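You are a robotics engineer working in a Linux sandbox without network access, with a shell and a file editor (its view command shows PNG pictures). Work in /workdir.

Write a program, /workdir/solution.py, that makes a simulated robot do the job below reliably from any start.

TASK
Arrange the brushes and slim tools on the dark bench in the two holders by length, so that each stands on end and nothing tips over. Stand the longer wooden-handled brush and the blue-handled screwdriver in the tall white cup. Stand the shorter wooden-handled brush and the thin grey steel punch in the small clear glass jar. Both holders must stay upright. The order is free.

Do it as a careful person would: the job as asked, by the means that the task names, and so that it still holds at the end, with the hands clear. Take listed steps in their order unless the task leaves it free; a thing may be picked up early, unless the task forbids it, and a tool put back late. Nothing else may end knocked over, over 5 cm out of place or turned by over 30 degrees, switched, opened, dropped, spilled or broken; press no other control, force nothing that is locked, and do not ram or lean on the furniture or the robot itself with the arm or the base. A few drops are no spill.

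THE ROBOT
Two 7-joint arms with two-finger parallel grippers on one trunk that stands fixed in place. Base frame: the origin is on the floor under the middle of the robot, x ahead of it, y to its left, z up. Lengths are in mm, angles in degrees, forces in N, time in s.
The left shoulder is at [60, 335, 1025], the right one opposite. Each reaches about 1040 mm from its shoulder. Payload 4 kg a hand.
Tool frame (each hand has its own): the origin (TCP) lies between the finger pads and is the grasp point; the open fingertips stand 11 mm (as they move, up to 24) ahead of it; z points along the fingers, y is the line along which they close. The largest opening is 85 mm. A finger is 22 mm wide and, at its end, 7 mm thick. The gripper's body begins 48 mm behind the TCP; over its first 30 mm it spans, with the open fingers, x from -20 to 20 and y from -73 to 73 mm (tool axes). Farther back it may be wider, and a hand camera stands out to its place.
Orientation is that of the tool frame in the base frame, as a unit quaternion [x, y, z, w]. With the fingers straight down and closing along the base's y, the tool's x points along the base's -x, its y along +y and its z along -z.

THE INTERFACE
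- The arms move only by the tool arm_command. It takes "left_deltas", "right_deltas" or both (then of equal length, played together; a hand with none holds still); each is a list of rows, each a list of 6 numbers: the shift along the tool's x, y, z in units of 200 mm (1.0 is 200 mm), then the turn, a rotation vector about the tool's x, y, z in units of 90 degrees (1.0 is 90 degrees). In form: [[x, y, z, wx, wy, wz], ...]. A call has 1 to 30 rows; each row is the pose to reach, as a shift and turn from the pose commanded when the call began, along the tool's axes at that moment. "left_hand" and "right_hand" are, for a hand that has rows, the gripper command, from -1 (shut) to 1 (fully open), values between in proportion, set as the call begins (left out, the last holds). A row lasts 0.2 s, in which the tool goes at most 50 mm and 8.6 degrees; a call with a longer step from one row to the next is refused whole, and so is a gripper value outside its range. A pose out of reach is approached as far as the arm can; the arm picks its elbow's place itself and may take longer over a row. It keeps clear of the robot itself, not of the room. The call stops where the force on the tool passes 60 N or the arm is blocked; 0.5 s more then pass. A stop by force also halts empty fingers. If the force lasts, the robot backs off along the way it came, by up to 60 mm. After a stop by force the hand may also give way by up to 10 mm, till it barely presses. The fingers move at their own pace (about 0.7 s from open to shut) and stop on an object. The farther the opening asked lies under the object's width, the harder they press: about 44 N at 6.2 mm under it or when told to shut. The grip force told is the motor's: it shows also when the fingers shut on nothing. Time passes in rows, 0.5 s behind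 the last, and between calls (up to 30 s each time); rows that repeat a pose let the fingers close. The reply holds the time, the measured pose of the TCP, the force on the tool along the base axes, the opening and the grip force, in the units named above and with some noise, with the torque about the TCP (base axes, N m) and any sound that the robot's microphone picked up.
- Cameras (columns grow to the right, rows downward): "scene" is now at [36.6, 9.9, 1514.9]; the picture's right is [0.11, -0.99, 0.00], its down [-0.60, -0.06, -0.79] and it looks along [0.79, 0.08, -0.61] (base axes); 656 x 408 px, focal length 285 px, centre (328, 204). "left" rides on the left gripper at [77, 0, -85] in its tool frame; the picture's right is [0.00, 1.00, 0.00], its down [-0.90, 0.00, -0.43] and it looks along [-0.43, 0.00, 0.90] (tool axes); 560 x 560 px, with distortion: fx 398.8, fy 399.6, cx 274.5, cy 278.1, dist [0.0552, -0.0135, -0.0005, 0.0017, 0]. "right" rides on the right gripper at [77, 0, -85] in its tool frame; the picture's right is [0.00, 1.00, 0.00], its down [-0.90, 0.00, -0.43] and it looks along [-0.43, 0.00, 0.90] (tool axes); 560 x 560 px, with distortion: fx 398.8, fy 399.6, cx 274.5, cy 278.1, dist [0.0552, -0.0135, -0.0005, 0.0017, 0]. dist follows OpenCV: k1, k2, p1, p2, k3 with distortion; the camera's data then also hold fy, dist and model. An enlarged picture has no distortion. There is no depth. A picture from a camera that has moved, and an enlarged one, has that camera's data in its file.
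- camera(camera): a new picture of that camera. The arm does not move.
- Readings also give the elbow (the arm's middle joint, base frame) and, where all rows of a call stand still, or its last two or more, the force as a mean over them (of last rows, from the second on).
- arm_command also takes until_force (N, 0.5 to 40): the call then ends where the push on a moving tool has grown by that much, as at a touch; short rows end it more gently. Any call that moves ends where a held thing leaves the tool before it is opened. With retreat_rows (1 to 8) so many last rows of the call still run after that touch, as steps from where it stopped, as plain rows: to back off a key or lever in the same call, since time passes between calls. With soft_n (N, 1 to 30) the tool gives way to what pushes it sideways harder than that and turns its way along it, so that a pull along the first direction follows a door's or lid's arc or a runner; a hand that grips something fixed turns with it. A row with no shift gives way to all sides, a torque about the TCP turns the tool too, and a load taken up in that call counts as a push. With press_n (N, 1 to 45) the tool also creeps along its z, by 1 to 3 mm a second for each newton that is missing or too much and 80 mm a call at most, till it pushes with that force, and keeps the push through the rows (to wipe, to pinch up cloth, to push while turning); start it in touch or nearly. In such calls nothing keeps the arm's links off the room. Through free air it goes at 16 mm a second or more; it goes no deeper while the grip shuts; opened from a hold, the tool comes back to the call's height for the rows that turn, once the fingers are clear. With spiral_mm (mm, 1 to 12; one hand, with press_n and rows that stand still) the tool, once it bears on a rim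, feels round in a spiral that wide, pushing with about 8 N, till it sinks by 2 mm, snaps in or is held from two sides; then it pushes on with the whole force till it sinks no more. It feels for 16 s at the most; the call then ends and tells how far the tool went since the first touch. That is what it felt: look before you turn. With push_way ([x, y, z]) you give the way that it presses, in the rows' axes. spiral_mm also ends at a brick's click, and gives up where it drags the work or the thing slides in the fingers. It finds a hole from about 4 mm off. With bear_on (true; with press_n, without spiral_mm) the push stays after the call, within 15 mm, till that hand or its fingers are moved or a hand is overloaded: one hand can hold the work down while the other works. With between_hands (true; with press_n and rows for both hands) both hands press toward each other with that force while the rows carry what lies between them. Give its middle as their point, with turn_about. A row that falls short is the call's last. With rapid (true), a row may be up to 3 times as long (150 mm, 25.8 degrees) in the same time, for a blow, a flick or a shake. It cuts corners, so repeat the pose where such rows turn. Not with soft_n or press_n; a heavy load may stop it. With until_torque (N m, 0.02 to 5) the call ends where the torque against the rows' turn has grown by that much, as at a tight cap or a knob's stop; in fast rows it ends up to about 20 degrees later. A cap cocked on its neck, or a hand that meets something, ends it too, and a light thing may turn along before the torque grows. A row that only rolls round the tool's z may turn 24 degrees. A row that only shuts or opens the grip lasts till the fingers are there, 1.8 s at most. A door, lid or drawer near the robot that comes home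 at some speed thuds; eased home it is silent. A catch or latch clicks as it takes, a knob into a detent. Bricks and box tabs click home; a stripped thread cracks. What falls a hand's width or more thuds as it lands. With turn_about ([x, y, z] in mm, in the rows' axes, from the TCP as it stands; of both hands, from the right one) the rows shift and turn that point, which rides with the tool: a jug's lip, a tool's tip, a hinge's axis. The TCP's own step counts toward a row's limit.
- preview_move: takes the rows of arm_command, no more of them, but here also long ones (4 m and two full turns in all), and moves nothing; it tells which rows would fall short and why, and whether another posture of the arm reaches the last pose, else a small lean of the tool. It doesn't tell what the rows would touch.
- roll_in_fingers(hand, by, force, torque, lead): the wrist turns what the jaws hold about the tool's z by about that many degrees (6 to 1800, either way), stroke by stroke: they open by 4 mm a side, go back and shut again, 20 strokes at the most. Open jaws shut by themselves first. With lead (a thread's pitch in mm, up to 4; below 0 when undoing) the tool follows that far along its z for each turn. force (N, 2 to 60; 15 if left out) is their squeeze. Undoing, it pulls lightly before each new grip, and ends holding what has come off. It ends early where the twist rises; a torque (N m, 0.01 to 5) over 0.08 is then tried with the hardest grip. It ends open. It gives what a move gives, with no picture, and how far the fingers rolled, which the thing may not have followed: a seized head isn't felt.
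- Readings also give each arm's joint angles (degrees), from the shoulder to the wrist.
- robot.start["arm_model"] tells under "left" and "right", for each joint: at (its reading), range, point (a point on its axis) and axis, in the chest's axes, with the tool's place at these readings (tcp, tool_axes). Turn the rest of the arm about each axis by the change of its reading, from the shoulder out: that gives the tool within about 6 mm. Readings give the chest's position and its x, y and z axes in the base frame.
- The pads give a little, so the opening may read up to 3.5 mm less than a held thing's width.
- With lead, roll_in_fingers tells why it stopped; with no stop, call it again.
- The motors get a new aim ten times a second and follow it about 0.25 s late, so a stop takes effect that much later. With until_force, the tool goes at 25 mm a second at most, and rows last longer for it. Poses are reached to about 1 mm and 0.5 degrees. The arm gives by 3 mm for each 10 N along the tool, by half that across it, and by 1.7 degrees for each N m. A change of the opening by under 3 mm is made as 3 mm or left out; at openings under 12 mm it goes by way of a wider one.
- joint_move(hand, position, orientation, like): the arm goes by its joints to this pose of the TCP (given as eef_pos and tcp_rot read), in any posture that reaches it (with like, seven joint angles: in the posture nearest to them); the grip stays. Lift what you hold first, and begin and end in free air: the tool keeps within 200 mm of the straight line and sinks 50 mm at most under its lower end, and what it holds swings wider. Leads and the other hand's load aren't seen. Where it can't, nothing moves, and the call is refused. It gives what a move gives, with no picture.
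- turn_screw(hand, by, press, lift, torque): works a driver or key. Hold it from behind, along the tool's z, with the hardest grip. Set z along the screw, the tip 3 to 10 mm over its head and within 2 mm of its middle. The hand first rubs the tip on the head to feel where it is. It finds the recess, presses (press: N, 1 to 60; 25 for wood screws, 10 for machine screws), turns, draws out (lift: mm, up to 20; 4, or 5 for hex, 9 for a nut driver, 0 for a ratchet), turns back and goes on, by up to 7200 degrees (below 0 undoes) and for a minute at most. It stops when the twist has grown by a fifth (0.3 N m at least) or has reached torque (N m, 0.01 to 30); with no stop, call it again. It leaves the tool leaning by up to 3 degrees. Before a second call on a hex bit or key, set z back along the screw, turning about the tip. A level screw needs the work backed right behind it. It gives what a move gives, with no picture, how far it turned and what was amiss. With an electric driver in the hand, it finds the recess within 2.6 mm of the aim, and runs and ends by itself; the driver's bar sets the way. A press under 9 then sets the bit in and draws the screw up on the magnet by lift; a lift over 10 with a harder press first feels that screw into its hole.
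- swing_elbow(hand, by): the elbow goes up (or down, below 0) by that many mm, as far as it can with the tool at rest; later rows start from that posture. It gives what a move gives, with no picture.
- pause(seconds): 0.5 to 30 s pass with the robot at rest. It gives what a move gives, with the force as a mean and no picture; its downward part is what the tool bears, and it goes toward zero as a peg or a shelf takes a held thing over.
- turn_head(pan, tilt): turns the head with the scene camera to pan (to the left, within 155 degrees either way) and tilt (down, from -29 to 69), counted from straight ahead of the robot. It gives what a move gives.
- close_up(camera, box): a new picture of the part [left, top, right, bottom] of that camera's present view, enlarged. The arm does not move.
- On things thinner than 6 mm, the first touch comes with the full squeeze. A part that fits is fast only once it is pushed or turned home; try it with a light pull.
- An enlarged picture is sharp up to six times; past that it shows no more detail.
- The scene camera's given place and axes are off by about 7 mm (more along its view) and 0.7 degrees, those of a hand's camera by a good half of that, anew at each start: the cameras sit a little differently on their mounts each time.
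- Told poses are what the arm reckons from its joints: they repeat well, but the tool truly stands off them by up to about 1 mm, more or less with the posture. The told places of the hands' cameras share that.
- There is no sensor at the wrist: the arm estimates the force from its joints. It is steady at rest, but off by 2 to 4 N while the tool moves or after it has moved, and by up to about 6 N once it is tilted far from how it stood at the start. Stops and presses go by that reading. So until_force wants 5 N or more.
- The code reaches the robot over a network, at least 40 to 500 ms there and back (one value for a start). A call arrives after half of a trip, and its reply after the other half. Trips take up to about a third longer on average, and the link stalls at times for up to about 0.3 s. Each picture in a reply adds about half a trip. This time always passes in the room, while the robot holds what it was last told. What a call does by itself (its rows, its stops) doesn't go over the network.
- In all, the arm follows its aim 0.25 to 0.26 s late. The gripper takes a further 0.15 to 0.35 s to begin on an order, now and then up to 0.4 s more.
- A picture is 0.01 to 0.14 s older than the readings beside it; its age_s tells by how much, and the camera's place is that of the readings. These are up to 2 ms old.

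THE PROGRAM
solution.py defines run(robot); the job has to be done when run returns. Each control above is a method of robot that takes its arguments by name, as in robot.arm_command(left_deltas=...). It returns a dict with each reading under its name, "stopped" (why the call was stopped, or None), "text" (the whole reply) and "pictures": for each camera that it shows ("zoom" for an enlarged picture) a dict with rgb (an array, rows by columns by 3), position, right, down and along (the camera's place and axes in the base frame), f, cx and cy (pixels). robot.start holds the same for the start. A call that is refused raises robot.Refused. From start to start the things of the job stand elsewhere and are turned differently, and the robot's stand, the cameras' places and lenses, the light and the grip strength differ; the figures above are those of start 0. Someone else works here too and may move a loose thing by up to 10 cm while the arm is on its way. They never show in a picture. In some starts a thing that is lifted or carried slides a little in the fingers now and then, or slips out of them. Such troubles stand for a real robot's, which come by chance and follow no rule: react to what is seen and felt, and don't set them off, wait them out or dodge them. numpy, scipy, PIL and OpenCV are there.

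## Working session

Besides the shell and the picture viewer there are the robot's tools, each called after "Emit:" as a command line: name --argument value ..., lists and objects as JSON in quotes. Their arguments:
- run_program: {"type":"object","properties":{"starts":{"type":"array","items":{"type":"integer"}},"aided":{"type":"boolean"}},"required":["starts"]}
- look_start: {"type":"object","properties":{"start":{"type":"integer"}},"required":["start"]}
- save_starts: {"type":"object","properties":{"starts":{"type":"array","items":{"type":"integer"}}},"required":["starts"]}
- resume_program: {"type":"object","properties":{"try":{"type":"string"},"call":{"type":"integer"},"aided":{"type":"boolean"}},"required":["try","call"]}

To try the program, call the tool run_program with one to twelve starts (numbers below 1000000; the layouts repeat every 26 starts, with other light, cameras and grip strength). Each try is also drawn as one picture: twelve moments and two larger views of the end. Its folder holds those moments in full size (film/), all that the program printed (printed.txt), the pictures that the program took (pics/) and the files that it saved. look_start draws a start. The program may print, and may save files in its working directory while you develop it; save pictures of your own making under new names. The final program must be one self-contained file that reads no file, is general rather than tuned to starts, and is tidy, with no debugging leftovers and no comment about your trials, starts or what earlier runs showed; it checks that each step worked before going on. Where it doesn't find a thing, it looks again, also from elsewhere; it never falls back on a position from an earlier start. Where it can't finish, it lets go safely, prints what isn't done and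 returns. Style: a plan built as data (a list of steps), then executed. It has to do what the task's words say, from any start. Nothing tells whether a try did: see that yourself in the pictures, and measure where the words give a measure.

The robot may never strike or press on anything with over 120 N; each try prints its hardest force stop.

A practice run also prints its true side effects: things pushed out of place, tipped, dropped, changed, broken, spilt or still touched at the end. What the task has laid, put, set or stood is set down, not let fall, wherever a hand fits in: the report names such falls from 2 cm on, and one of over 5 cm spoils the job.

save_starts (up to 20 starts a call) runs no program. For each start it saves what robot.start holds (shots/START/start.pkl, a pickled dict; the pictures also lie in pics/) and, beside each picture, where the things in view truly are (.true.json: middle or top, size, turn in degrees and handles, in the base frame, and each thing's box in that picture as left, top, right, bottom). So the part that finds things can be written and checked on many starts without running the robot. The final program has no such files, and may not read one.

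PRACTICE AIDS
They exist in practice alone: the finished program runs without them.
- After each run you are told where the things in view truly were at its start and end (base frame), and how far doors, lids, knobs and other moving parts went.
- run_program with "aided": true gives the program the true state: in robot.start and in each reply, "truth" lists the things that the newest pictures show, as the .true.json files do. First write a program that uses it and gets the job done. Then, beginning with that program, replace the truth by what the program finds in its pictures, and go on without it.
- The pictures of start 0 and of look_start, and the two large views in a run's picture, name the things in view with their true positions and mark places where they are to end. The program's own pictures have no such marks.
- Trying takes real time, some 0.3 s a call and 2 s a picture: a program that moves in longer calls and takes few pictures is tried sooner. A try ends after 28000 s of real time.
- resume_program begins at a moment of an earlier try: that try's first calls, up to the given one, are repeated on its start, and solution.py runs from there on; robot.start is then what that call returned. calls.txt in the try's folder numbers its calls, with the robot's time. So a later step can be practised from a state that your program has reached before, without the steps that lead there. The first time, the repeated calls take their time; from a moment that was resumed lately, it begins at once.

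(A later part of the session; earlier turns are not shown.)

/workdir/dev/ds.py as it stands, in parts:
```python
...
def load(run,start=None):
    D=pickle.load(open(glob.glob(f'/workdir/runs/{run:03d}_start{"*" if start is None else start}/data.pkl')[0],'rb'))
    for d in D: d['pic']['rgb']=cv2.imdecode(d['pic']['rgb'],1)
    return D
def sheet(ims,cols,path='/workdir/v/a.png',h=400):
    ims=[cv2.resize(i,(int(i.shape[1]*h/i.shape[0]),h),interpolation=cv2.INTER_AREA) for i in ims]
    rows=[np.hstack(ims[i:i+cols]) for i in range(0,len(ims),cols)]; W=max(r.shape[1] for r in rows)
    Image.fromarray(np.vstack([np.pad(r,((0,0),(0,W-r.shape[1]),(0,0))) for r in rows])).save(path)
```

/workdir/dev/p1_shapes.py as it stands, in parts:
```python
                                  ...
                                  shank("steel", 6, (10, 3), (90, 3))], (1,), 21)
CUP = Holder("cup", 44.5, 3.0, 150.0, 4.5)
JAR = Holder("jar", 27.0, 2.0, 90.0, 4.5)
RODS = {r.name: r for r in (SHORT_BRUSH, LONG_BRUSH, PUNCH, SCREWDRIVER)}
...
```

```bash
cd /workdir && cat dev/p3_vision.py
```

```text
# ---------------------------------------------------------------- matching shapes to pictures

OPPONENTS = np.array([[1 / 3, 1, 0], [1 / 3, -1, 1], [1 / 3, 0, -1]], np.float32)  # brightness, red, yellow
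TINTS = {"wood": lambda light, warmth: 0.6 * light + 3.0 * warmth,
         "blue": lambda light, warmth: -1.2 * warmth,
         "dark": lambda light, warmth: -1.8 * light - 2.4 * np.abs(warmth)}


class View:
    """A picture with its camera, and maps of its edges and colours."""

    def __init__(self, picture, shift=0.0):
        self.origin = np.asarray(picture["position"]) + shift
        self.axes = np.array([picture[name] for name in ("right", "down", "along")])
        self.focal = np.array([picture["f"], picture.get("fy", picture["f"])])
        self.centre = np.array([picture["cx"], picture["cy"]]) - 0.5
        self.dist = picture.get("dist", np.zeros(5))
        self.colours = cv2.GaussianBlur(np.log(picture["rgb"].astype(np.float32) + 10) @ OPPONENTS, (0, 0), 1.0)
        self.open = np.ones(self.colours.shape[:2], np.float32)
        dy, dx = np.gradient(self.colours, axis=(0, 1))
        grain = np.median(dx ** 2 + dy ** 2, axis=(0, 1)) + 1e-6
        xx, yy, xy = ((a * b / grain).sum(-1) for a, b in ((dx, dx), (dy, dy), (dx, dy)))
        self.edges = np.dstack([yy - xx, -2 * xy]) / (cv2.dilate(xx + yy, np.ones((5, 5))) + 20)[..., None]
        self.blurred = {}

    def project(self, points):
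        p = ((points - self.origin) @ self.axes.T).astype(np.float32)
        x, y = (np.clip(p[..., i] / np.maximum(p[..., 2], 1), -2, 2) for i in (0, 1))
        if self.dist.any():
            k1, k2, p1, p2, _ = self.dist.tolist()
            r2 = np.minimum(x * x + y * y, 1.5)
            scale = 1 + r2 * (k1 + k2 * r2) + 2 * p1 * y + 2 * p2 * x
            x, y = x * scale + p2 * r2, y * scale + p1 * r2
        return np.stack([x, y], -1) * self.focal.astype(np.float32) + self.centre.astype(np.float32)

    def on_plane(self, pixels, height):
        rays = np.column_stack([(pixels - self.centre) / self.focal, np.ones(len(pixels))]) @ self.axes
        return self.origin + rays * (height - self.origin[2]) / np.minimum(rays[:, 2:], -0.05)

    def scale(self, point):
        """Pixels for each mm at a point."""
        return self.focal[0] / max((point - self.origin) @ self.axes[2], 50)

    def hide(self, points, margin=4):
        """Leave out what the hull of these points covers."""
        if np.any((points - self.origin) @ self.axes[2] > 10):
            hull = cv2.convexHull(self.project(points).round().astype(np.int32))
            cv2.polylines(cv2.fillConvexPoly(self.open, hull, 0), [hull], True, 0, 2 * margin)
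            self.blurred = {}

    def sample(self, image, pixels):
        flat = pixels.reshape(-1, 2)
        padded = np.pad(flat, ((0, -len(flat) % 1024), (0, 0))).reshape(-1, 1024, 2)
        values = cv2.remap(image, padded, None, cv2.INTER_LINEAR).reshape((-1,) + image.shape[2:])
        return values[:len(flat)].reshape(pixels.shape[:-1] + image.shape[2:])

    def tint(self, rod, near):
        """From 0 to 1: where stripes of a thing's width, at the distance of this point, stand out in its colour."""
        width = rod.width * self.scale(near)
        stripes = TINTS[rod.colour](self.colours[..., 0], self.colours[..., 1] + self.colours[..., 2])
        for operation, size in ((cv2.MORPH_TOPHAT, 1.7 * width + 4), (cv2.MORPH_CLOSE, 0.8 * width * (rod is PUNCH))):
            stripes = cv2.morphologyEx(stripes, operation, np.ones((int(size) | 1,) * 2))
        return cv2.GaussianBlur(np.clip(1.4 * stripes - 0.4, 0, 1), (0, 0), width / 9) * self.open

    def match(self, blur, points, directions, weights=1.0):
        """From 0 to 1: how well the picture's edges follow outlines, given as points with their directions."""
        if blur not in self.blurred:
            maps = np.dstack([self.edges * self.open[..., None], self.open])
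            self.blurred[blur] = cv2.GaussianBlur(maps, (0, 0), blur) if blur else maps
        pixels = self.project(points)
        x, y = np.moveaxis(unit(self.project(points + directions) - pixels), -1, 0)
        a, b, seen = np.moveaxis(self.sample(self.blurred[blur], pixels), -1, 0)
        weights = np.broadcast_to(weights, seen.shape)
        along = np.sum(weights * (a * (x * x - y * y) + b * 2 * x * y), -1)
        return along / np.maximum(np.sum(weights * seen, -1), 0.55 * weights.sum(-1))


def climb(score, start, spread, blurs, count=96):
    """Improve parameters by sampling ever closer round the best ones, on ever sharper edges."""
    chance = np.random.default_rng(0)
    best, scatter = np.array(start, float), np.diag(np.square(spread, dtype=float))
    for blur in blurs:
        steps = chance.standard_normal((count // 2, len(best))) @ np.linalg.cholesky(scatter).T
        steps = np.vstack([steps, -steps])
        steps = steps[np.argsort(-score(best + steps, blur))[:count // 8]]
        best, scatter = best + steps.mean(0), 0.25 * scatter + 0.75 * steps.T @ steps / len(steps)
    return best


ROUGH, FINE = (3, 3, 3, 1.5, 1.5, 1.5), (1.5, 1.5, 1.5, 0, 0, 0, 0, 0, 0, 0)


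def grid(centre, reach, step):
    """Points of a square grid within a circle."""
    line = np.arange(-(reach // step), reach // step + 1) * step
    points = np.stack(np.meshgrid(line, line), -1).reshape(-1, 2)
    return centre[:2] + points[np.linalg.norm(points, axis=1) <= reach]


def distinct(guesses, scores, spread, count):
    """The best guesses that differ from each other by more than the spread."""
    guesses, picked = guesses[np.argsort(-scores)[:4000]], []
    while len(guesses) and len(picked) < count:
        picked.append(guesses[0])
        guesses = guesses[np.any(np.abs(guesses - guesses[0]) > spread, axis=1)]
    return picked


def outline(view, rod, T):
    """Points and directions, in the thing's frame, of the outlines of its pieces where they are to be seen."""
    eye, samples = apply(np.linalg.inv(T), view.origin[None])[0], []
    for part in rod.parts:
        pixels = view.project(apply(T, part.corners))
        hull = cv2.convexHull(pixels, returnPoints=False)[:, 0]
        lines = np.array([[*(a + share * (b - a)), *unit(b - a)] for i, j in zip(hull, np.roll(hull, 1))
                          for a, b in [part.corners[[i, j]]]
                          for share in np.linspace(0, 1, 1 + int(1.3 * np.linalg.norm(pixels[i] - pixels[j]) ** 0.5))[1:-1]]
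                         ).reshape(-1, 6)
        for other in rod.parts:
            if other is not part:
                lines = lines[~other.hides(eye, lines[:, :3], 0.4 if other.colour == part.colour else -0.4)]
        samples.append(lines)
    return np.hsplit(np.vstack(samples), 2)


def refine(view, rod, place, start, spread, blurs, doubt=np.inf):
    """Fit a thing's outline to the edges; place turns numbers into poses. Gives the match and the numbers."""
    points, directions = outline(view, rod, place(start))
    if not len(points):
        return 0.0, start

    def score(numbers, blur):
        T = place(numbers)
        match = view.match(blur, apply(T, points), directions @ np.swapaxes(T[..., :3, :3], -1, -2))
        return match - 0.02 * np.sum((numbers / doubt) ** 2, -1) / (1 + blur)

    best = climb(score, start, spread, blurs)
    return score(best, 0), best


def search(view, rod, place, guesses, spread, tries, variants=lambda numbers: [(numbers, 0)]):
    """Pick guesses by colour, then fit them to the edges. Gives the best one's quality and pose."""
    tint = view.tint(rod, place(guesses.mean(0))[:3, 3])

    def painted(numbers):
        return view.sample(tint, view.project(apply(place(numbers), rod.stations))) @ rod.paint

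    def quality(match, numbers, handicap):
        return match * np.clip(0.3 + painted(numbers), 0.3, 1) - handicap, numbers, handicap

    scores = np.concatenate([painted(some) for some in np.array_split(guesses, 1 + len(guesses) // 20000)])
    fits = [quality(*refine(view, rod, place, numbers, spread, ROUGH), handicap)
            for guess in distinct(guesses, scores, 2.5 * spread, tries) for numbers, handicap in variants(guess)]
    fits = [quality(*refine(view, rod, place, numbers, spread / 2, FINE), handicap)
            for _, numbers, handicap in sorted(fits, key=lambda fit: -fit[0])[:5]]
    best = max(fits, key=lambda fit: fit[0])
    return best[0], place(best[1])


def match_lying(view, rod, spots):
    """The best pose of a thing that lies on the bench with a point of its body over one of the spots."""
    anchor = rod.stations[rod.paint > 0][np.sum(rod.paint > 0) // 2]
    points = np.pad(spots, ((0, 0), (0, 1))) + UP * (rod.lying([0, 0, 0, 0])[2, 3] + anchor[2])
    tint = view.sample(view.tint(rod, points.mean(0)), view.project(points))
    points = points[np.argsort(-tint)[:min(1200, np.sum(tint > 0.15))]]
    if not len(points):
        return 0.0, None
    yaws = np.tile(np.arange(0, 180, 5.0), len(points))
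    middles = np.repeat(points, 36, axis=0) - anchor[0] * heading(yaws)
    guesses = np.column_stack([middles[:, :2], yaws, 0 * yaws])

    def variants(numbers):
        flipped = numbers + [*(2 * anchor[0] * heading(numbers[2])[:2]), 180, 0]
        return [(n + [0, 0, 0, roll], 0.04 * (roll > 0)) for n in (numbers, flipped) for roll in rod.rolls]

    return search(view, rod, rod.lying, guesses, np.array([4, 4, 3, 1e-3]), 16 // len(rod.rolls) ** 1.5 + 1, variants)


def holder_outline(view, holder, spots):
    """Points, directions and weights on the rim, floor, base and sides of a holder that stands on each spot."""
    base = np.pad(spots, [(0, 0)] * (spots.ndim - 1) + [(0, 1)]) + UP * BENCH
    away = view.origin - base
    facing, distance = bearing(away)[..., None], np.linalg.norm(away[..., :2], axis=-1, keepdims=True)
    side, aslant = np.degrees(np.arccos(np.minimum(holder.radius / distance, 1))), distance > 1.4 * holder.radius
    circle, shares = facing + np.arange(0, 360, 12.0), np.linspace(0.1, 0.9, 10)
    curves = [(circle, holder.radius, holder.height, 1), (circle + 6, holder.bore, holder.height, 1),
              (circle, holder.bore, holder.floor, holder is JAR),
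              (facing + side * (2 * shares - 1), holder.radius, 0, aslant)]
    points = [base[..., None, :] + radius * heading(angles) + UP * height for angles, radius, height, _ in curves]
    directions = [heading(curve[0] + 90) for curve in curves]
    weights = [np.ones_like(curve[0]) * curve[3] for curve in curves]
    for angle in (facing + side, facing - side):
        points.append(base[..., None, :] + holder.radius * heading(angle) + np.outer(shares, UP * holder.height))
        directions.append(np.zeros_like(points[-1]) + UP)
        weights.append(weights[3])
    return np.concatenate(points, -2), np.concatenate(directions, -2), np.concatenate(weights, -1)


def match_holder(view, holder, spots):
    """The best pose of a holder that stands upright on one of the spots."""
    def score(numbers, blur):
        return view.match(blur, *holder_outline(view, holder, numbers))

    scores = np.concatenate([score(some, 1.5) for some in np.array_split(spots, 1 + len(spots) // 5000)])
    fits = [climb(score, spot, [1.5, 1.5], FINE, 32) for spot in distinct(spots, scores, 6, 5)]
    best = max(fits, key=lambda spot: score(spot, 0))
    return score(best, 0), pose(None, [*best, BENCH])


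def match_mount(view, tool, opening):
    """How far the hand's camera truly sits from its told place, in the tool frame, going by the pads' edges."""
    edges = [((11, 7.3, -5), (11, 7.3, -36.5)), ((11, 2.1, -5), (11, 2.1, -36.5)), ((11, 2.1, -36.5), (11, 7.3, -36.5)),
             ((-9.9, 0, -5), (-9.9, 0, -36.5)), ((-6, 0, 0), (6, 0, 0)), ((10.3, 1, -1), (10.3, 6, -1))]
    points = np.vstack([np.linspace(a, b, 9)[1:-1] for a, b in edges]) + [0, opening / 2, fingertip(opening)]
    directions = np.repeat([unit(np.subtract(b, a)) for a, b in edges], 7, axis=0)
    points, directions = (np.vstack([v, v * [1, -1, 1]]) for v in (points, directions))

    def score(shifts, blur):
        return view.match(blur, apply(tool, points - shifts[..., None, :]), directions @ tool[:3, :3].T)

    guesses = np.array(list(itertools.product(np.arange(-10.5, 11, 1.5), repeat=3)))
    best = climb(score, guesses[np.argmax(score(guesses, 3))], [1.2] * 3, FINE)
    return score(best, 0), best


def hide_fingers(view, tool, opening):
    tip, y = fingertip(opening), opening / 2
    finger = np.array([(11, y, tip), (-11, y, tip), (11, y + 14, tip), (-11, y, tip - 40), (19, y + 3, -45),
                       (19, y + 60, -25), (19, y + 40, -70), (-19, y, -70)])
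    for side in (1, -1):
        view.hide(apply(tool, finger * [1, side, 1]))
```

```bash
cd /workdir && cat dev/p4_plan.py
```

```text
# ---------------------------------------------------------------- planning

TILTS = (35, 27, 43, 18, 10)
FIELD_OF_VIEW = 31.0
CAMERA_IN_TOOL = pose(axes([-0.431, 0, 0.902], np.array([0.0, 1, 0])), [77, 0, -85])


@dataclass(frozen=True)
class Style:
    """How a lying thing is taken: fingers tilted toward the foot, and turned off its length by skew."""
    hand: str
    foot: int
    tilt: float
    skew: float = 0.0
    middle: bool = False


@dataclass
class Grip:
    style: Style
    high: np.ndarray
    near: np.ndarray
    at: np.ndarray
    joints: np.ndarray
    opening: float
    load: Load
    cost: float


@dataclass
class Insertion:
    approach: np.ndarray
    hover: np.ndarray
    deep: np.ndarray
    rest: np.ndarray
    away: np.ndarray
    joints: np.ndarray
    cost: float
    slack: float


def crowding(distance, wanted):
    return 2 * max(1 - distance / wanted, 0) ** 2


def nominal_load(rod, lying, style):
    """The tool pose that grips a lying thing square to its length, and the load that results."""
    bulk = max(rod.parts, key=lambda p: np.prod(p.high - p.low))
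    station = (bulk.low[0] + bulk.high[0]) / 2 if style.middle else -style.foot * (rod.length / 2 - rod.grip_at)
    ahead = style.foot * unit(lying[:3, 0] * [1, 1, 0])
    across = np.cross(UP, ahead)
    section = np.vstack([p.corners for p in rod.parts if p.low[0] < station + 6 and p.high[0] > station - 6])
    sideways = section @ lying[:3, :3].T @ across
    point = apply(lying, np.array([[station, 0, 0]]))[0] + across * (sideways.max() + sideways.min()) / 2
    width, sine, cosine = np.ptp(sideways), np.sin(np.radians(style.tilt)), np.cos(np.radians(style.tilt))
    R = axes(sine * ahead - cosine * UP, ahead)
    lowest = BENCH + (1.0 if rod is PUNCH else 3.0)
    height = lowest + fingertip(width) * cosine + PAD_HALF_WIDTH * sine
    T = pose(R, point - R[:, 2] * (height - point[2]) / cosine)
    return T, point, Load(rod, np.linalg.inv(T) @ lying, style.foot, width)


def plan_grip(rod, lying, style, world, near=None):
    """The way to a grip in this style, or None."""
    others = world.without(rod.name)
    square, point, load = nominal_load(rod, lying, style)
    at = pose(None, point) @ pose(turn(UP, style.skew)) @ pose(None, -point) @ square
    skew = np.radians(abs(style.skew))
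    opening = load.width / np.cos(skew) + 24 * np.tan(skew) + 18
    homeward = unit((SHOULDER[style.hand] - at[:3, 3]) * [1, 1, 0])
    for back in (0.0, 0.4, 0.8):
        slope = UP + back * homeward
        poses = [shifted(at, h * slope) for h in (130, 85)] + [shifted(at, 40 * (UP + back * homeward / 2)), at]
        cost, joints = best_posture(style.hand, poses, others, near)
        if joints is None:
            continue
        path = np.concatenate([between(a, b, 4) for a, b in zip(poses, poses[1:])])
        room = min(others.clearance(apply(path, b[:, :3]), b[:, 3]).min()
                   for b in (hand_beads(opening), hand_beads(0, load)))
        if room > 5:
            cost += crowding(room, 30) + back + abs(style.skew) / 15
            return Grip(style, poses[0], poses[2], at, joints, opening, load, cost)
    return None


def standing(load, facing, spot, height, lean=0.0, toward=UP):
    """Tool pose that faces this way and holds the load on end over a spot, its lowest point at this height."""
    in_tool = axes(-load.foot * load.grip[:3, 0], UP)
    R = turn(np.cross(UP, toward), lean) @ axes(UP, heading(facing)) @ in_tool.T
    foot = R @ apply(load.grip, np.array([[load.foot * load.rod.length / 2, 0, 0]]))[0]
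    lowest = (apply(load.grip, load.rod.corners) @ R[2]).min()
    return pose(R, (np.asarray(spot) - foot) * [1, 1, 0] + UP * (height - lowest))


def plan_insertion(hand, load, holder, world, near=None, thorough=True):
    """The best way to stand the load in the holder, or None."""
    others = world.without(load.rod.name)
    contents = [n for n in others.places if world.inside.get(n) == holder.name]
    vessel = World({n: world.places[n] for n in [holder.name] + contents})
    around = others.without(holder.name, *contents)
    centre, floor = world.places[holder.name][:3, 3], BENCH + holder.floor
    skin = apply(load.grip, load.rod.skin)
    body = hand_beads(load.width + 10)

    def clear(poses, beads, things):
        return things.clearance(apply(poses, beads[:, :3]), beads[:, 3])

    def course(facing, spot):
        hover, deep = standing(load, facing, spot, holder.top + 15), standing(load, facing, spot, floor + 8)
        return [shifted(hover, -45 * heading(facing))] + list(between(hover, deep, 5))

    def leaning(facing, spot):
        """The pose nearest to the wall in which the load leans outward; the first thing leans to a side."""
        toward = unit(spot - centre) if contents else max(heading(facing + np.array([90, -90])), key=centre.dot)
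        for lean in (5, 2.5, 0) if contents else (10, 8, 0):
            slide = np.arange(-14, 30, 0.5)[:, None] * toward
            poses = standing(load, facing, spot + slide, floor, lean, toward)
            fits = (vessel.clearance(apply(poses, skin), 0) > 2) & (clear(poses, body, vessel) > 1.5)
            fits &= np.linalg.norm((spot + slide - centre)[:, :2], axis=1) < holder.bore
            if fits.any():
                return poses[np.flatnonzero(fits)[-1]]
        return standing(load, facing, spot, floor)

    def freest_spot(facing):
        drops = np.linspace(0, holder.height - holder.floor, 4)[:, None] * UP
        sweep = (apply(standing(load, facing, np.zeros(3), floor), skin[::2]) + drops[:, None]).reshape(-1, 3)
        spot, reach = centre, holder.bore - 4
        for _ in range(3):
            grid = np.array(list(itertools.product(np.linspace(-reach, reach, 7), repeat=2)))
            spots = spot + np.pad(grid, ((0, 0), (0, 1)))
            spots = spots[np.linalg.norm(spots - centre, axis=1) < holder.bore]
            slack = np.minimum(vessel.clearance(sweep + spots[:, None] * [1, 1, 0], 0),
                               clear(standing(load, facing, spots, floor), body, vessel) + 5)
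            spot, reach = spots[np.argmax(slack)], reach / 3
        return spot, slack.max()

    radial = bearing(centre - SHOULDER[hand])
    options = []
    for facing in radial + np.array([0, 8, -8, 16, -16, 25, -25, 35, -35, 50, -50, 65, -65, 85, -85]):
        poses = course(facing, centre)
        cost, joints = best_posture(hand, poses, others, near)
        if joints is not None:
            room = clear(np.array(poses), hand_beads(0, load), around).min()
            tops = [apply(world.places[n], RODS[n].corners) for n in contents]
            behind = sum(max(0.5 - unit((c[np.argmax(c[:, 2])] - centre) * [1, 1, 0]) @ heading(facing), 0) for c in tops)
            if room > 6:
                options.append((cost + crowding(room, 40) + 2 * behind, facing))
    best = None
    for cost, facing in sorted(options)[:5 if thorough else 3]:
        if best and (cost > best.cost or not thorough):
            break
        spot, slack = freest_spot(facing)
        if slack < 2:
            continue
        poses, rest = course(facing, spot), leaning(facing, spot)
        away = shifted(rest, -70 * rest[:3, 2] + 10 * UP)
        joints = best_posture(hand, poses + [rest, away], others, near)[1]
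        path = np.array(poses + [rest, away])
        if joints is None or clear(path, body, around).min() < 5 or clear(path, body, vessel).min() < 0:
            continue
        cost += crowding(slack, 9)
        if not best or cost < best.cost:
            best = Insertion(poses[0], poses[1], poses[-1], rest, away, joints, cost, slack)
    return best


def insertion_costs(rod, lying, holder, world):
    """For each style of grip from which the thing could be stood in the holder, what that costs."""
    costs = {}
    for hand, foot, tilt in itertools.product(HANDS, rod.feet, TILTS):
        style = Style(hand, foot, tilt)
        way = plan_insertion(hand, nominal_load(rod, lying, style)[2], holder, world, thorough=False)
        if way:
            costs[style] = way.cost + abs(tilt - TILTS[0]) / 20 + (0.0 if foot < 0 else 0)
    return costs


def plan_direct(rod, lying, costs, world, skews=(0, 12, -12)):
    """The best grip from which the thing can go straight to its holder, or None."""
    best = None
    for style, cost in sorted(costs.items(), key=lambda item: item[1]):
        for skew in skews:
            if best and cost + abs(skew) / 15 > best.cost:
                break
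            grip = plan_grip(rod, lying, Style(style.hand, style.foot, style.tilt, skew), world)
            if grip and (not best or grip.cost + cost < best.cost):
                grip.cost += cost
                best = grip
    return best


def plan_laying(hand, load, world, spots, costs, start):
    """Where to lay the load so that it can go to its holder from there: cost, tool pose and joint angles."""
    rod, others = load.rod, world.without(load.rod.name)
    length = load.grip[:3, 0]
    in_tool = axes(unit(-UP + length * length[2]), length)
    attitude = in_tool.T @ load.grip[:3, :3]
    roll = np.degrees(np.arctan2(attitude[2, 1], attitude[1, 1]))
    easiest = dict(sorted(costs.items(), key=lambda item: item[1])[:5])
    options = []
    for (centre, free), yaw in itertools.product(spots, range(0, 360, 30)):
        if free(rod, yaw):
            options.append((np.linalg.norm(centre - start[:2, 3]) / 250
                            + abs(wrapped(yaw - bearing(start[:3, 0]))) / 180, *centre, yaw))
    found = []
    for effort, x, y, yaw in sorted(options):
        lying = rod.lying([x, y, yaw, roll])
        at = lying @ np.linalg.inv(load.grip)
        poses = np.array([shifted(at, h * UP) for h in (70, 35, 0)])
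        cost, joints = best_posture(hand, poses, others)
        beads = np.vstack([hand_beads(load.width + 16), load.beads()])
        if joints is None or others.clearance(apply(poses, beads[:, :3]), beads[:, 3]).min() < 25:
            continue
        onward = plan_direct(rod, lying, easiest, others, skews=(0,))
        if onward:
            found.append((effort + cost + onward.cost, at, joints))
        if len(found) >= 25:
            break
    return min(found, key=lambda item: item[0], default=None)


def plan_relay(rod, lying, costs, world, spots):
    """A grip in the middle by which the thing can be laid where a direct grip is possible, or None."""
    best = None
    for hand in HANDS:
        grips = [plan_grip(rod, lying, Style(hand, foot, tilt, skew, True), world)
                 for foot, tilt, skew in itertools.product((1, -1), (0, 15, 30, 43), (0, 15, -15, 30, -30, 45, -45))]
        for grip in sorted(filter(None, grips), key=lambda g: g.cost)[:2]:
            laying = plan_laying(hand, grip.load, world, spots, costs, lying)
            if laying and (not best or grip.cost + laying[0] < best.cost):
                grip.cost += laying[0]
                best = grip
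    return best


def plan_look(hand, target, size, world, near, load=None, elevations=(88, 72, 58, 45), distances=(230, 290)):
    """Tool poses, with joint angles, from which the hand's camera sees a ball of this size; the best first."""
    radial = bearing(target - SHOULDER[hand])
    beads = hand_beads(FULL_OPENING, load)
    asides = (-19, 19) if load else (0,)
    options = []
    for elevation, distance, swing, aside, spin in itertools.product(
            elevations, distances, (0, 25, -25, 55, -55), asides, (1, -1)):
        if aside and abs(aside) + np.degrees(size / distance) > FIELD_OF_VIEW + 2:
            continue
        ray = np.cos(np.radians(elevation)) * heading(radial + swing) - np.sin(np.radians(elevation)) * UP
        R = axes(ray, spin * heading(radial + swing - 90)) @ turn([0, 1, 0], aside) @ turn([1, 0, 0], -8)
        T = pose(R, target - distance * ray) @ np.linalg.inv(CAMERA_IN_TOOL)
        cost, joints = best_posture(hand, [T], world, near)
        if joints is None or world.room(apply(T, beads[:, :3]), beads[:, 3]) < 30:
            continue
        sight = target - np.linspace(size + 20, distance, 12)[:, None] * ray
        in_sight = World({n: P for n, P in world.places.items()
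                          if np.linalg.norm((P[:3, 3] - target)[:2]) > size}).clearance(sight, 0)
        cost += crowding(in_sight, size + 10) * 2 + (elevations[0] - elevation) / 40 + (distance - distances[0]) / 150
        options.append((cost, T, joints))
    return [option[1:] for option in sorted(options, key=lambda option: option[0])]
```

```bash
cd /workdir && cat dev/p5_run.py dev/aided_eyes.py dev/build.sh dev/mk.sh dev/ds.py dev/tv.py
```

```text
# ---------------------------------------------------------------- moving

PARKED = np.array([85.0, 6, 0, 76, 0, 98, 0])


class Slipped(Trouble):
    """The hand has lost what it held."""


class Arm:
    """One arm: its latest readings, what it holds, and checked moves."""

    def __init__(self, robot, hand):
        self.robot, self.hand, self.load = robot, hand, None
        self.read(robot.start)

    def read(self, reply, aim=None):
        self.pose = pose(Rotation.from_quat(reply[f"{self.hand}_tcp_rot"]).as_matrix(), reply[f"{self.hand}_eef_pos"])
        self.aim = aim if aim is not None and not reply["stopped"] and self.is_at(aim, 10) else self.pose
        self.joints = np.array(reply[f"{self.hand}_joint angles"])
        self.width = reply[f"{self.hand}_width"]
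        if self.load and self.width < 0.5 * self.load.width:
            name, self.load = self.load.rod.name, None
            raise Slipped(f"the {name} slipped out of the fingers")
        return reply["stopped"]

    def is_at(self, target, tolerance=3.0):
        shift, spin = gap(self.pose, target)
        return np.linalg.norm(shift) < tolerance and np.linalg.norm(spin) < tolerance / 2

    def call(self, control, aim, **arguments):
        try:
            reply = getattr(self.robot, control)(**arguments)
        except self.robot.Refused as refusal:
            raise Trouble(f"{control} was refused: {refusal}") from None
        TRACE(self, control, arguments, reply, aim)
        return self.read(reply, aim)

    def beads(self):
        return hand_beads(self.width, self.load)

    def set_opening(self, opening):
        command = float(np.clip(2 * opening / FULL_OPENING - 1, -1, 1))
        self.call("arm_command", self.aim, **{f"{self.hand}_deltas": [[0.0] * 6] * 3, f"{self.hand}_hand": command})

    def move(self, target, step=25.0, touch=None):
        """Go straight to a pose, by this many mm a row; with touch, stop at that force. Tells if it was stopped."""
        for _ in range(8):
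            shift, spin = gap(self.aim, target)
            count = int(max(np.linalg.norm(shift) / step, np.linalg.norm(spin) / min(5.0, step))) + 1
            shares = np.minimum(np.arange(1, count + 2) / count, 1)[:30, None]
            rows = np.hstack([shares * shift / 200, shares * spin / 90]).tolist()
            guard = {"until_force": touch} if touch else {}
            aim = between(self.aim, target, count + 1)[min(count, 30)]
            stopped = self.call("arm_command", aim, **{f"{self.hand}_deltas": rows}, **guard)
            if stopped or count <= 30:
                return stopped
        return None

    def line(self, target, step=25.0, touch=None):
        """Go straight to a pose that has to be reached."""
        for _ in range(2):
            stopped = self.move(target, step, touch)
            if stopped:
                raise Trouble(f"the {self.hand} hand was stopped: {stopped}")
            if self.is_at(target):
                return
        raise Trouble(f"the {self.hand} hand fell short of its aim")

    def travel(self, target, joints, world):
        """Go by the joints, clear of all things, to a pose in the given posture."""
        stations, last = [], self.joints
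        for corner in route(self.hand, last, joints, self.beads(), world):
            count = int(np.max(np.abs(corner - last) / [35, 25, 50, 30, 50, 40, 70])) + 1
            stations += list(np.linspace(last, corner, count + 1)[1:])
            last = corner
        for i, station in enumerate(stations):
            T = target if i == len(stations) - 1 else forward(self.hand, station)[0]
            stopped = self.call("joint_move", T, hand=self.hand, position=T[:3, 3].tolist(), like=station.tolist(),
                                orientation=Rotation.from_matrix(T[:3, :3]).as_quat().tolist())
            if stopped:
                raise Trouble(f"the {self.hand} arm was stopped: {stopped}")
        if np.linalg.norm(gap(self.pose, target)[0]) > 8:
            raise Trouble(f"the {self.hand} arm did not arrive")

    def park(self, world):
        joints = PARKED * SIGNS[self.hand] * (1 if self.hand == "left" else [-1, 1, 1, 1, 1, 1, 1])
        T = forward(self.hand, joints)[0]
        if np.linalg.norm(T[:3, 3] - self.pose[:3, 3]) > 30:
            self.travel(T, joints, world)


# ---------------------------------------------------------------- the job

class Job:
    def __init__(self, robot):
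        self.arms = {hand: Arm(robot, hand) for hand in HANDS}
        self.world = World()
        self.eyes = Eyes(robot, self.arms, self.world)

    def use(self, hand):
        """The arm of this hand, with the other one out of its way."""
        for arm in self.arms.values():
            if arm.hand != hand:
                arm.park(self.world)
        return self.arms.get(hand)

    def survey(self):
        self.use(None)
        self.eyes.survey()

    def inspect(self, holder):
        """Look into a holder from above for its exact place and for what stands in it."""
        target = self.world.places[holder.name][:3, 3] + UP * holder.height
        hand = min(HANDS, key=lambda h: np.linalg.norm(target - SHOULDER[h]))
        arm = self.use(hand)
        arm.set_opening(FULL_OPENING)
        for T, joints in plan_look(hand, target, holder.radius, self.world, arm.joints)[:1]:
            arm.travel(T, joints, self.world)
            if self.eyes.find_holder(holder, arm):
                return
        raise Trouble(f"the {holder.name} is not to be seen")

    def take(self, rod, grip):
        arm = self.use(grip.style.hand)
        arm.set_opening(grip.opening + 25)
        arm.travel(grip.high, grip.joints, self.world)
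        self.eyes.find_lying(rod, arm)
        grip = plan_grip(rod, self.world.places[rod.name], grip.style, self.world, arm.joints)
        arm.set_opening(grip.opening)
        for _ in range(4):
            arm.line(grip.near)
            self.eyes.find_lying(rod, arm)
            grip = plan_grip(rod, self.world.places[rod.name], grip.style, self.world, arm.joints)
            if np.linalg.norm(gap(arm.pose, grip.near)[0]) < 4:
                break
            print("moved", rod.name)
        arm.line(shifted(grip.at, 6 * UP), 5, touch=9)
        if rod is PUNCH:
            print("touch", arm.move(shifted(grip.at, -12 * UP), 0.7, touch=5) is not None, arm.pose[2, 3] - grip.at[2, 3])
            arm.move(shifted(arm.pose, 1.0 * UP), 1)
        else:
            arm.line(grip.at, 2, touch=9)
        self.eyes.check_grip(grip.load, arm, "open")
        arm.set_opening(0)
        if not grip.load.width - 7 < arm.width < grip.load.width + 5:
            raise Trouble(f"the fingers missed the {rod.name}")
        arm.load = grip.load
        del self.world.places[rod.name]
        self.eyes.check_grip(arm.load, arm, "closed")
        arm.line(grip.near, 10)
        self.eyes.check_grip(arm.load, arm, 'raised')
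        arm.line(grip.high)
        self.eyes.check_grip(arm.load, arm, "lifted")
        return arm

    def lay(self, arm, costs):
        load = arm.load
        cost, at, joints = plan_laying(arm.hand, load, self.world, self.eyes.free_spots(), costs, arm.pose @ load.grip)
        arm.travel(shifted(at, 70 * UP), joints, self.world)
        self.eyes.check_grip(arm.load, arm, "laying")
        arm.line(shifted(at, 8 * UP), 5, touch=9)
        arm.move(shifted(at, -14 * UP), 0.8, touch=5)
        self.world.places[load.rod.name], arm.load = at @ load.grip, None
        arm.set_opening(load.width + 16)
        arm.line(shifted(at, 70 * UP))

    def stand(self, rod, holder):
        self.inspect(holder)
        for _ in range(3):
            lying = self.world.places[rod.name]
            costs = self.costs = insertion_costs(rod, lying, holder, self.world)
            grip = plan_direct(rod, lying, costs, self.world)
            if grip:
                break
            grip = plan_relay(rod, lying, costs, self.world, self.eyes.free_spots())
            print("relay", grip.style)
            self.lay(self.take(rod, grip), costs)
        print(rod.name, grip.style)
        arm = self.take(rod, grip)
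        way = plan_insertion(arm.hand, arm.load, holder, self.world, arm.joints)
        target = self.world.places[holder.name][:3, 3] + UP * holder.height
        T, joints = plan_look(arm.hand, target, holder.radius, self.world, way.joints, arm.load, (50, 38, 62), (240, 300))[0]
        arm.travel(T, joints, self.world)
        self.eyes.find_holder(holder, arm)
        way = plan_insertion(arm.hand, arm.load, holder, self.world, arm.joints)
        arm.travel(way.approach, way.joints, self.world)
        self.eyes.check_grip(arm.load, arm, "approach")
        arm.line(way.hover, 15)
        self.eyes.check_grip(arm.load, arm, "hover")
        arm.line(between(way.hover, way.deep, 3)[1], 4, touch=8)
        self.eyes.check_grip(arm.load, arm, "half")
        arm.line(way.deep, 4, touch=8)
        self.eyes.check_grip(arm.load, arm, "deep")
        arm.line(shifted(way.rest, 5 * UP), 3, touch=8)
        touched = arm.move(shifted(way.rest, -16 * UP), 0.8, touch=5) is not None
        print("floor", touched, arm.pose[2, 3] - way.rest[2, 3], "slack", way.slack)
        self.eyes.check_grip(arm.load, arm, "rest")
        load, arm.load = arm.load, None
        self.world.places[rod.name], self.world.inside[rod.name] = arm.pose @ load.grip, holder.name
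        arm.set_opening(load.width + 10)
        arm.line(way.away, 8)
        self.eyes.check_grip(load, arm, "away")


def run(robot):
    job = Job(robot)
    try:
        job.survey()
        for rod, holder in ((SHORT_BRUSH, JAR), (PUNCH, JAR), (LONG_BRUSH, CUP), (SCREWDRIVER, CUP)):
            for attempt in range(3):
                try:
                    job.stand(rod, holder)
                    break
                except Trouble as trouble:
                    print("TROUBLE", trouble)
                    for arm in job.arms.values():
                        if arm.pose[2, 3] < 1150:
                            arm.move(shifted(arm.pose, (1150 - arm.pose[2, 3]) * UP), 10)
                        if arm.load:
                            job.lay(arm, job.costs)
                            arm.move(shifted(arm.pose, 100 * UP), 10)
                    job.survey()
        job.inspect(JAR)
        job.inspect(CUP)
        job.survey()
    finally:
        SAVE()

import pickle
DATA = []
LOG = []
NAMES={'paste brush':'short brush','brass brush':'long brush','pin punch':'punch','screwdriver':'screwdriver','catch jar':'jar','condensate cup':'cup'}
def TRACE(arm, control, arguments, reply, aim):
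    h = arm.hand
    extra = [l for l in reply['text'].split('\n') if not l.startswith(('t:', 'left_', 'right_', 'chest', 'head', 'left joints', 'right joints'))]
    like = arguments.get('like')
    LOG.append(f"{reply['t']} {control} {h} {reply[h+'_eef_pos']} e{(reply[h+'_eef_pos']-aim[:3,3]).round(1)} q{reply[h+'_joint angles']} " + (f"dq{np.abs(np.array(like)-reply[h+'_joint angles']).max():.0f} " if like else '') + f"ez{reply[h+'_elbow'][2]:.0f} w{reply[h+'_width']} gf{reply[h+'_gripper_force']} F{reply[h+'_wrist_force']} {extra or ''}")
def SAVE():
    for d in DATA: d['pic'] = dict(d['pic'], rgb=cv2.imencode('.png', d['pic']['rgb'])[1])
    pickle.dump(DATA, open('data.pkl', 'wb'))
    open('trace.txt', 'w').write('\n'.join(LOG) + '\n')
class Eyes:
    def __init__(self, robot, arms, world):
        self.robot, self.arms, self.world = robot, arms, world
    def shot(self, camera, kind, name, box=None, **more):
        r = self.robot.close_up(camera=camera, box=box) if box else self.robot.camera(camera=camera)
        truth = {NAMES[t['name']]: t for t in r['truth'] if t['name'] in NAMES}
        DATA.append(dict(kind=kind, name=name, camera=camera, pic=r['pictures']['zoom' if box else camera], truth=truth,
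                         poses={h: a.pose for h, a in self.arms.items()}, widths={h: a.width for h, a in self.arms.items()},
                         joints={h: a.joints for h, a in self.arms.items()}, places=dict(self.world.places), inside=dict(self.world.inside), **more))
        LOG.append(f'--- picture {len(DATA)-1} {kind} {name}')
        return truth
    def put(self, n, t):
        if n in self.world.inside: return
        self.world.places[n] = pose(None, [*t['centre'][:2], BENCH]) if n in HOLDERS else RODS[n].lying(*t['centre'][:2], t['yaw'])
        if n in RODS and t['tilt'] > 45 and len(RODS[n].rolls) > 1: self.world.places[n] = RODS[n].lying(*t['centre'][:2], t['yaw'], 90 if t['tilt'] < 135 else 180)
        self.world.doubt[n] = 2
    def survey(self):
        truth = self.shot('scene', 'wide', None)
        for n, t in truth.items(): self.put(n, t); print('   survey', n, t['centre'], t['yaw'], t['tilt'], t['foot_top_z'])
        pic = DATA[-1]['pic']
        for t in truth.values():
            d = np.array(t['centre']) - pic['position']; u = np.array([pic['cx'], pic['cy']]) + pic['f'] * np.array([d @ pic['right'], d @ pic['down']]) / (d @ pic['along'])
            t['box'] = [*(u - 20), *(u + 20)]
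        boxes = np.array([t['box'] for t in truth.values() if 'box' in t])
        lo, hi = boxes[:, :2].min(0) - 15, boxes[:, 2:].max(0) + 15
        if len(self.world.inside) < 4:
            for x in range(int(lo[0]), int(hi[0]), 190):
                x = int(np.clip(x, 0, 656 - 240)); y = int(np.clip((lo[1] + hi[1]) / 2 - 75, 0, 408 - 150))
                self.shot('scene', 'tile', None, [x, y, x + 240, y + 150])
        else:
            for n in HOLDERS:
                b = truth[n]['box']; x, y = int((b[0] + b[2]) / 2), int((b[1] + b[3]) / 2)
                self.shot('scene', 'end', n, [x - 64, y - 50, x + 64, y + 30])
    def find_holder(self, holder, arm):
        truth = self.shot(arm.hand, 'holder', holder.name, load=arm.load and (arm.load.rod.name, arm.load.grip, arm.load.foot))
        if arm.load: self.report(arm.load, arm, 'look', truth)
        for n in HOLDERS:
            if n in truth: self.put(n, truth[n])
        for n, h in self.world.inside.items():
            if h == holder.name and n in truth:
                print('   in holder', n, truth[n]['centre'], truth[n]['yaw'], truth[n]['tilt'], truth[n]['foot_top_z'], 'expected', self.world.places[n][:3, 3].round())
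        return True
    def find_lying(self, rod, arm):
        truth = self.shot(arm.hand, 'lying', rod.name)
        if rod.name not in truth: raise Trouble('not seen')
        self.put(rod.name, truth[rod.name])
    def report(self, load, arm, stage, truth):
        t = truth.get(load.rod.name)
        if t:
            c = (np.linalg.inv(arm.pose @ load.grip) @ np.append(t['centre'], 1))[:3]
            print(f"   {stage:7s} off {c.round(1)} w {arm.width} yaw {t['yaw']} tilt {t['tilt']} z {t['foot_top_z']}")
    def check_grip(self, load, arm, stage):
        self.report(load, arm, stage, self.shot(arm.hand, stage, load.rod.name, load=(load.rod.name, load.grip, load.foot)))
    def free_spots(self):
        pts = np.array([T[:2, 3] for n, T in self.world.places.items()], np.float32)
        hull = cv2.convexHull(pts)
        return [(np.array([x, y], float), lambda r, a: True) for x in range(300, 900, 40) for y in range(-600, 900, 40) if cv2.pointPolygonTest(hull, (x, y), True) > -20]
cd /workdir/dev
case $1 in
aided) cat p1_shapes.py p2_arm.py p4_plan.py aided_eyes.py p5_run.py > ../solution.py;;
esac
cd /workdir/dev; cat p1_shapes.py p2_arm.py p4_plan.py p3_vision.py > /tmp/m.py
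import pickle,cv2,glob,numpy as np
from PIL import Image
def load(run,start=None):
    D=pickle.load(open(glob.glob(f'/workdir/runs/{run:03d}_start{"*" if start is None else start}/data.pkl')[0],'rb'))
    for d in D: d['pic']['rgb']=cv2.imdecode(d['pic']['rgb'],1)
    return D
def sheet(ims,cols,path='/workdir/v/a.png',h=400):
    ims=[cv2.resize(i,(int(i.shape[1]*h/i.shape[0]),h),interpolation=cv2.INTER_AREA) for i in ims]
    rows=[np.hstack(ims[i:i+cols]) for i in range(0,len(ims),cols)]; W=max(r.shape[1] for r in rows)
    Image.fromarray(np.vstack([np.pad(r,((0,0),(0,W-r.shape[1]),(0,0))) for r in rows])).save(path)
import sys,time; sys.path.insert(0,'/workdir/dev'); sys.path.insert(0,'/tmp')
from ds import *
from m import *
np.set_printoptions(suppress=True,precision=1,linewidth=170)
RUNS=[(9,1)]+[(10,s) for s in (0,4,7,8,10,11)]
def mounts(s):
    st=pickle.load(open(f'/workdir/shots/{s}/start.pkl','rb'))
    return {h:match_mount(View(st['pictures'][h]),pose(Rotation.from_quat(st[h+'_tcp_rot']).as_matrix(),st[h+'_eef_pos']),st[h+'_width'])[1] for h in HANDS}
def view_of(d,M,fingers=True):
    h=d['camera']
    if h=='scene': return View(d['pic'])
    v=View(d['pic'],d['poses'][h][:3,:3]@M[h])
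    if fingers: hide_fingers(v,d['poses'][h],d['widths'][h])
    return v
def draw(v,rgb,items,z=2):
    im=cv2.resize(rgb,None,fx=z,fy=z,interpolation=cv2.INTER_CUBIC); im[cv2.resize(v.open,None,fx=z,fy=z)<.5]//=2
    for name,T in items:
        if T is None: continue
        P=holder_outline(v,HOLDERS[name],T[:2,3])[0] if name in HOLDERS else apply(T,outline(v,RODS[name],T)[0])
        for u in v.project(P): cv2.circle(im,tuple(int(k) for k in (u+.5)*z),1,(255,0,255),-1)
    return im
```

```bash
cd /workdir && sed -i 's/CUP = Holder("cup", 44.5, 3.0, 150.0, 4.5)/CUP = Holder("cup", 45.0, 3.2, 150.0, 4.5)/; s/JAR = Holder("jar", 27.0, 2.0, 90.0, 4.5)/JAR = Holder("jar", 27.0, 2.0, 90.0, 4.2)/' dev/p1_shapes.py && bash dev/mk.sh && cat /tmp/t1.py /tmp/t3.py && cat > /tmp/s0.py <<'E'
import sys; sys.path.insert(0,'/workdir/dev')
from tv import *
ims=[]
for s in range(13):
    st=pickle.load(open(f'/workdir/shots/{s}/start.pkl','rb'))
    ims.append(st['pictures']['scene']['rgb'])
    T=json.load(open(glob.glob(f'/workdir/shots/{s}/pics/*scene.true.json')[0])) if 0 else None
sheet(ims[:12],3,'/workdir/v/a.png',408)
print({k:(v if k!='pictures' and k!='arm_model' and k!='text' else '..') for k,v in st.items()})
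E
python3 /tmp/s0.py
```

```text
import sys; sys.path.insert(0,'/workdir/dev')
from tv import *
rng=np.random.default_rng(1); E=[]
for run,s in RUNS:
    D=load(run,s); M=mounts(s)
    for i,d in enumerate(D):
        if d['kind']=='lying':
            t=d['truth'][d['name']]; rod=RODS[d['name']]; v=view_of(d,M); t0=time.time()
            q,T=match_lying(v,rod,grid(np.array(t['centre'][:2])+rng.normal(0,15,2),150,3))
            R=d['poses'][d['camera']][:3,:3]; f=unit((R[:,0]+R[:,2]*.3)*[1,1,0]); e=T[:3,3]-t['centre']
            e=np.array([e@f,e@np.cross(UP,f)]); E.append([*e,v.origin[2]])
            print(s,i,d['camera'][0],f"{d['name']:12s} q{q:.2f}",e,'yaw %.1f'%wrapped(bearing(T[:3,0])-t['yaw']),'roll %.0f'%np.degrees(np.arctan2(T[2,1],T[2,2])),'h%.0f'%(v.origin[2]-860),'t%.1f'%(time.time()-t0))
E=np.array(E); print(E.mean(0),E.std(0))
import sys; sys.path.insert(0,'/workdir/dev')
from tv import *
rng=np.random.default_rng(1); E=[]
for run,s in RUNS:
    D=load(run,s); M=mounts(s); row=[]
    for i,d in enumerate(D):
        if d['kind']=='holder':
            t=d['truth'][d['name']]; h=HOLDERS[d['name']]; v=view_of(d,M); t0=time.time()
            if d.get('load'):
                for p in RODS[d['load'][0]].parts: v.hide(apply(d['poses'][d['camera']]@d['load'][1],p.corners),8)
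            q,T=match_holder(v,h,grid(np.array(t['centre'][:2])+rng.normal(0,15,2),140,2))
            f=unit((T[:3,3]-v.origin)*[1,1,0]); e=T[:3,3]-t['centre']; e=np.array([e@f,e@np.cross(UP,f)]); E.append([*e,h is CUP,bool(d.get('load'))])
            row.append(f"{i}{d['camera'][0]}{'L' if d.get('load') else ''} {d['name']} {q:.2f} {e[0]:.1f},{e[1]:.1f}")
    print(s,' | '.join(row),'t%.1f'%(time.time()-t0))
E=np.array(E)
for c in (0,1):
  for l in (0,1): k=(E[:,2]==c)&(E[:,3]==l); print(c,l,np.median(E[k,:2],0),E[k,:2].std(0))
{'stopped': None, 'text': '..', 't': 0.0, 'left_eef_pos': [344.9, 150.9, 1201.6], 'left_tcp_rot': [-0.001, 1.0, 0.0, 0.001], 'left_wrist_force': [0.0, 0.0, 0.0], 'left_moment': [0.0, 0.0, 0.0], 'left_width': 85.0, 'left_gripper_force': 0.1, 'left_joint angles': [26.2, 4.1, -6.4, 73.7, 0.5, 102.2, 147.4], 'left_elbow': [89.0, 322.0, 1444.9], 'right_eef_pos': [361.3, -106.7, 1201.1], 'right_tcp_rot': [0.001, 1.0, 0.0, 0.001], 'right_wrist_force': [0.0, 0.0, 0.0], 'right_moment': [0.0, 0.0, 0.0], 'right_width': 85.0, 'right_gripper_force': 0.2, 'right_joint angles': [34.7, 9.4, -2.1, 67.6, 0.4, 102.9, 143.2], 'right_elbow': [119.0, -295.0, 1439.8], 'chest position': [-0.0, 0.1, 1024.7], 'chest axes': [[1.0, 0.0, 0.0], [0.0, 1.0, 0.0], [0.0, 0.0, 1.0]], 'head pan, tilt': [3.7, 41.1], 'pictures': '..', 'arm_model': '..'}
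```

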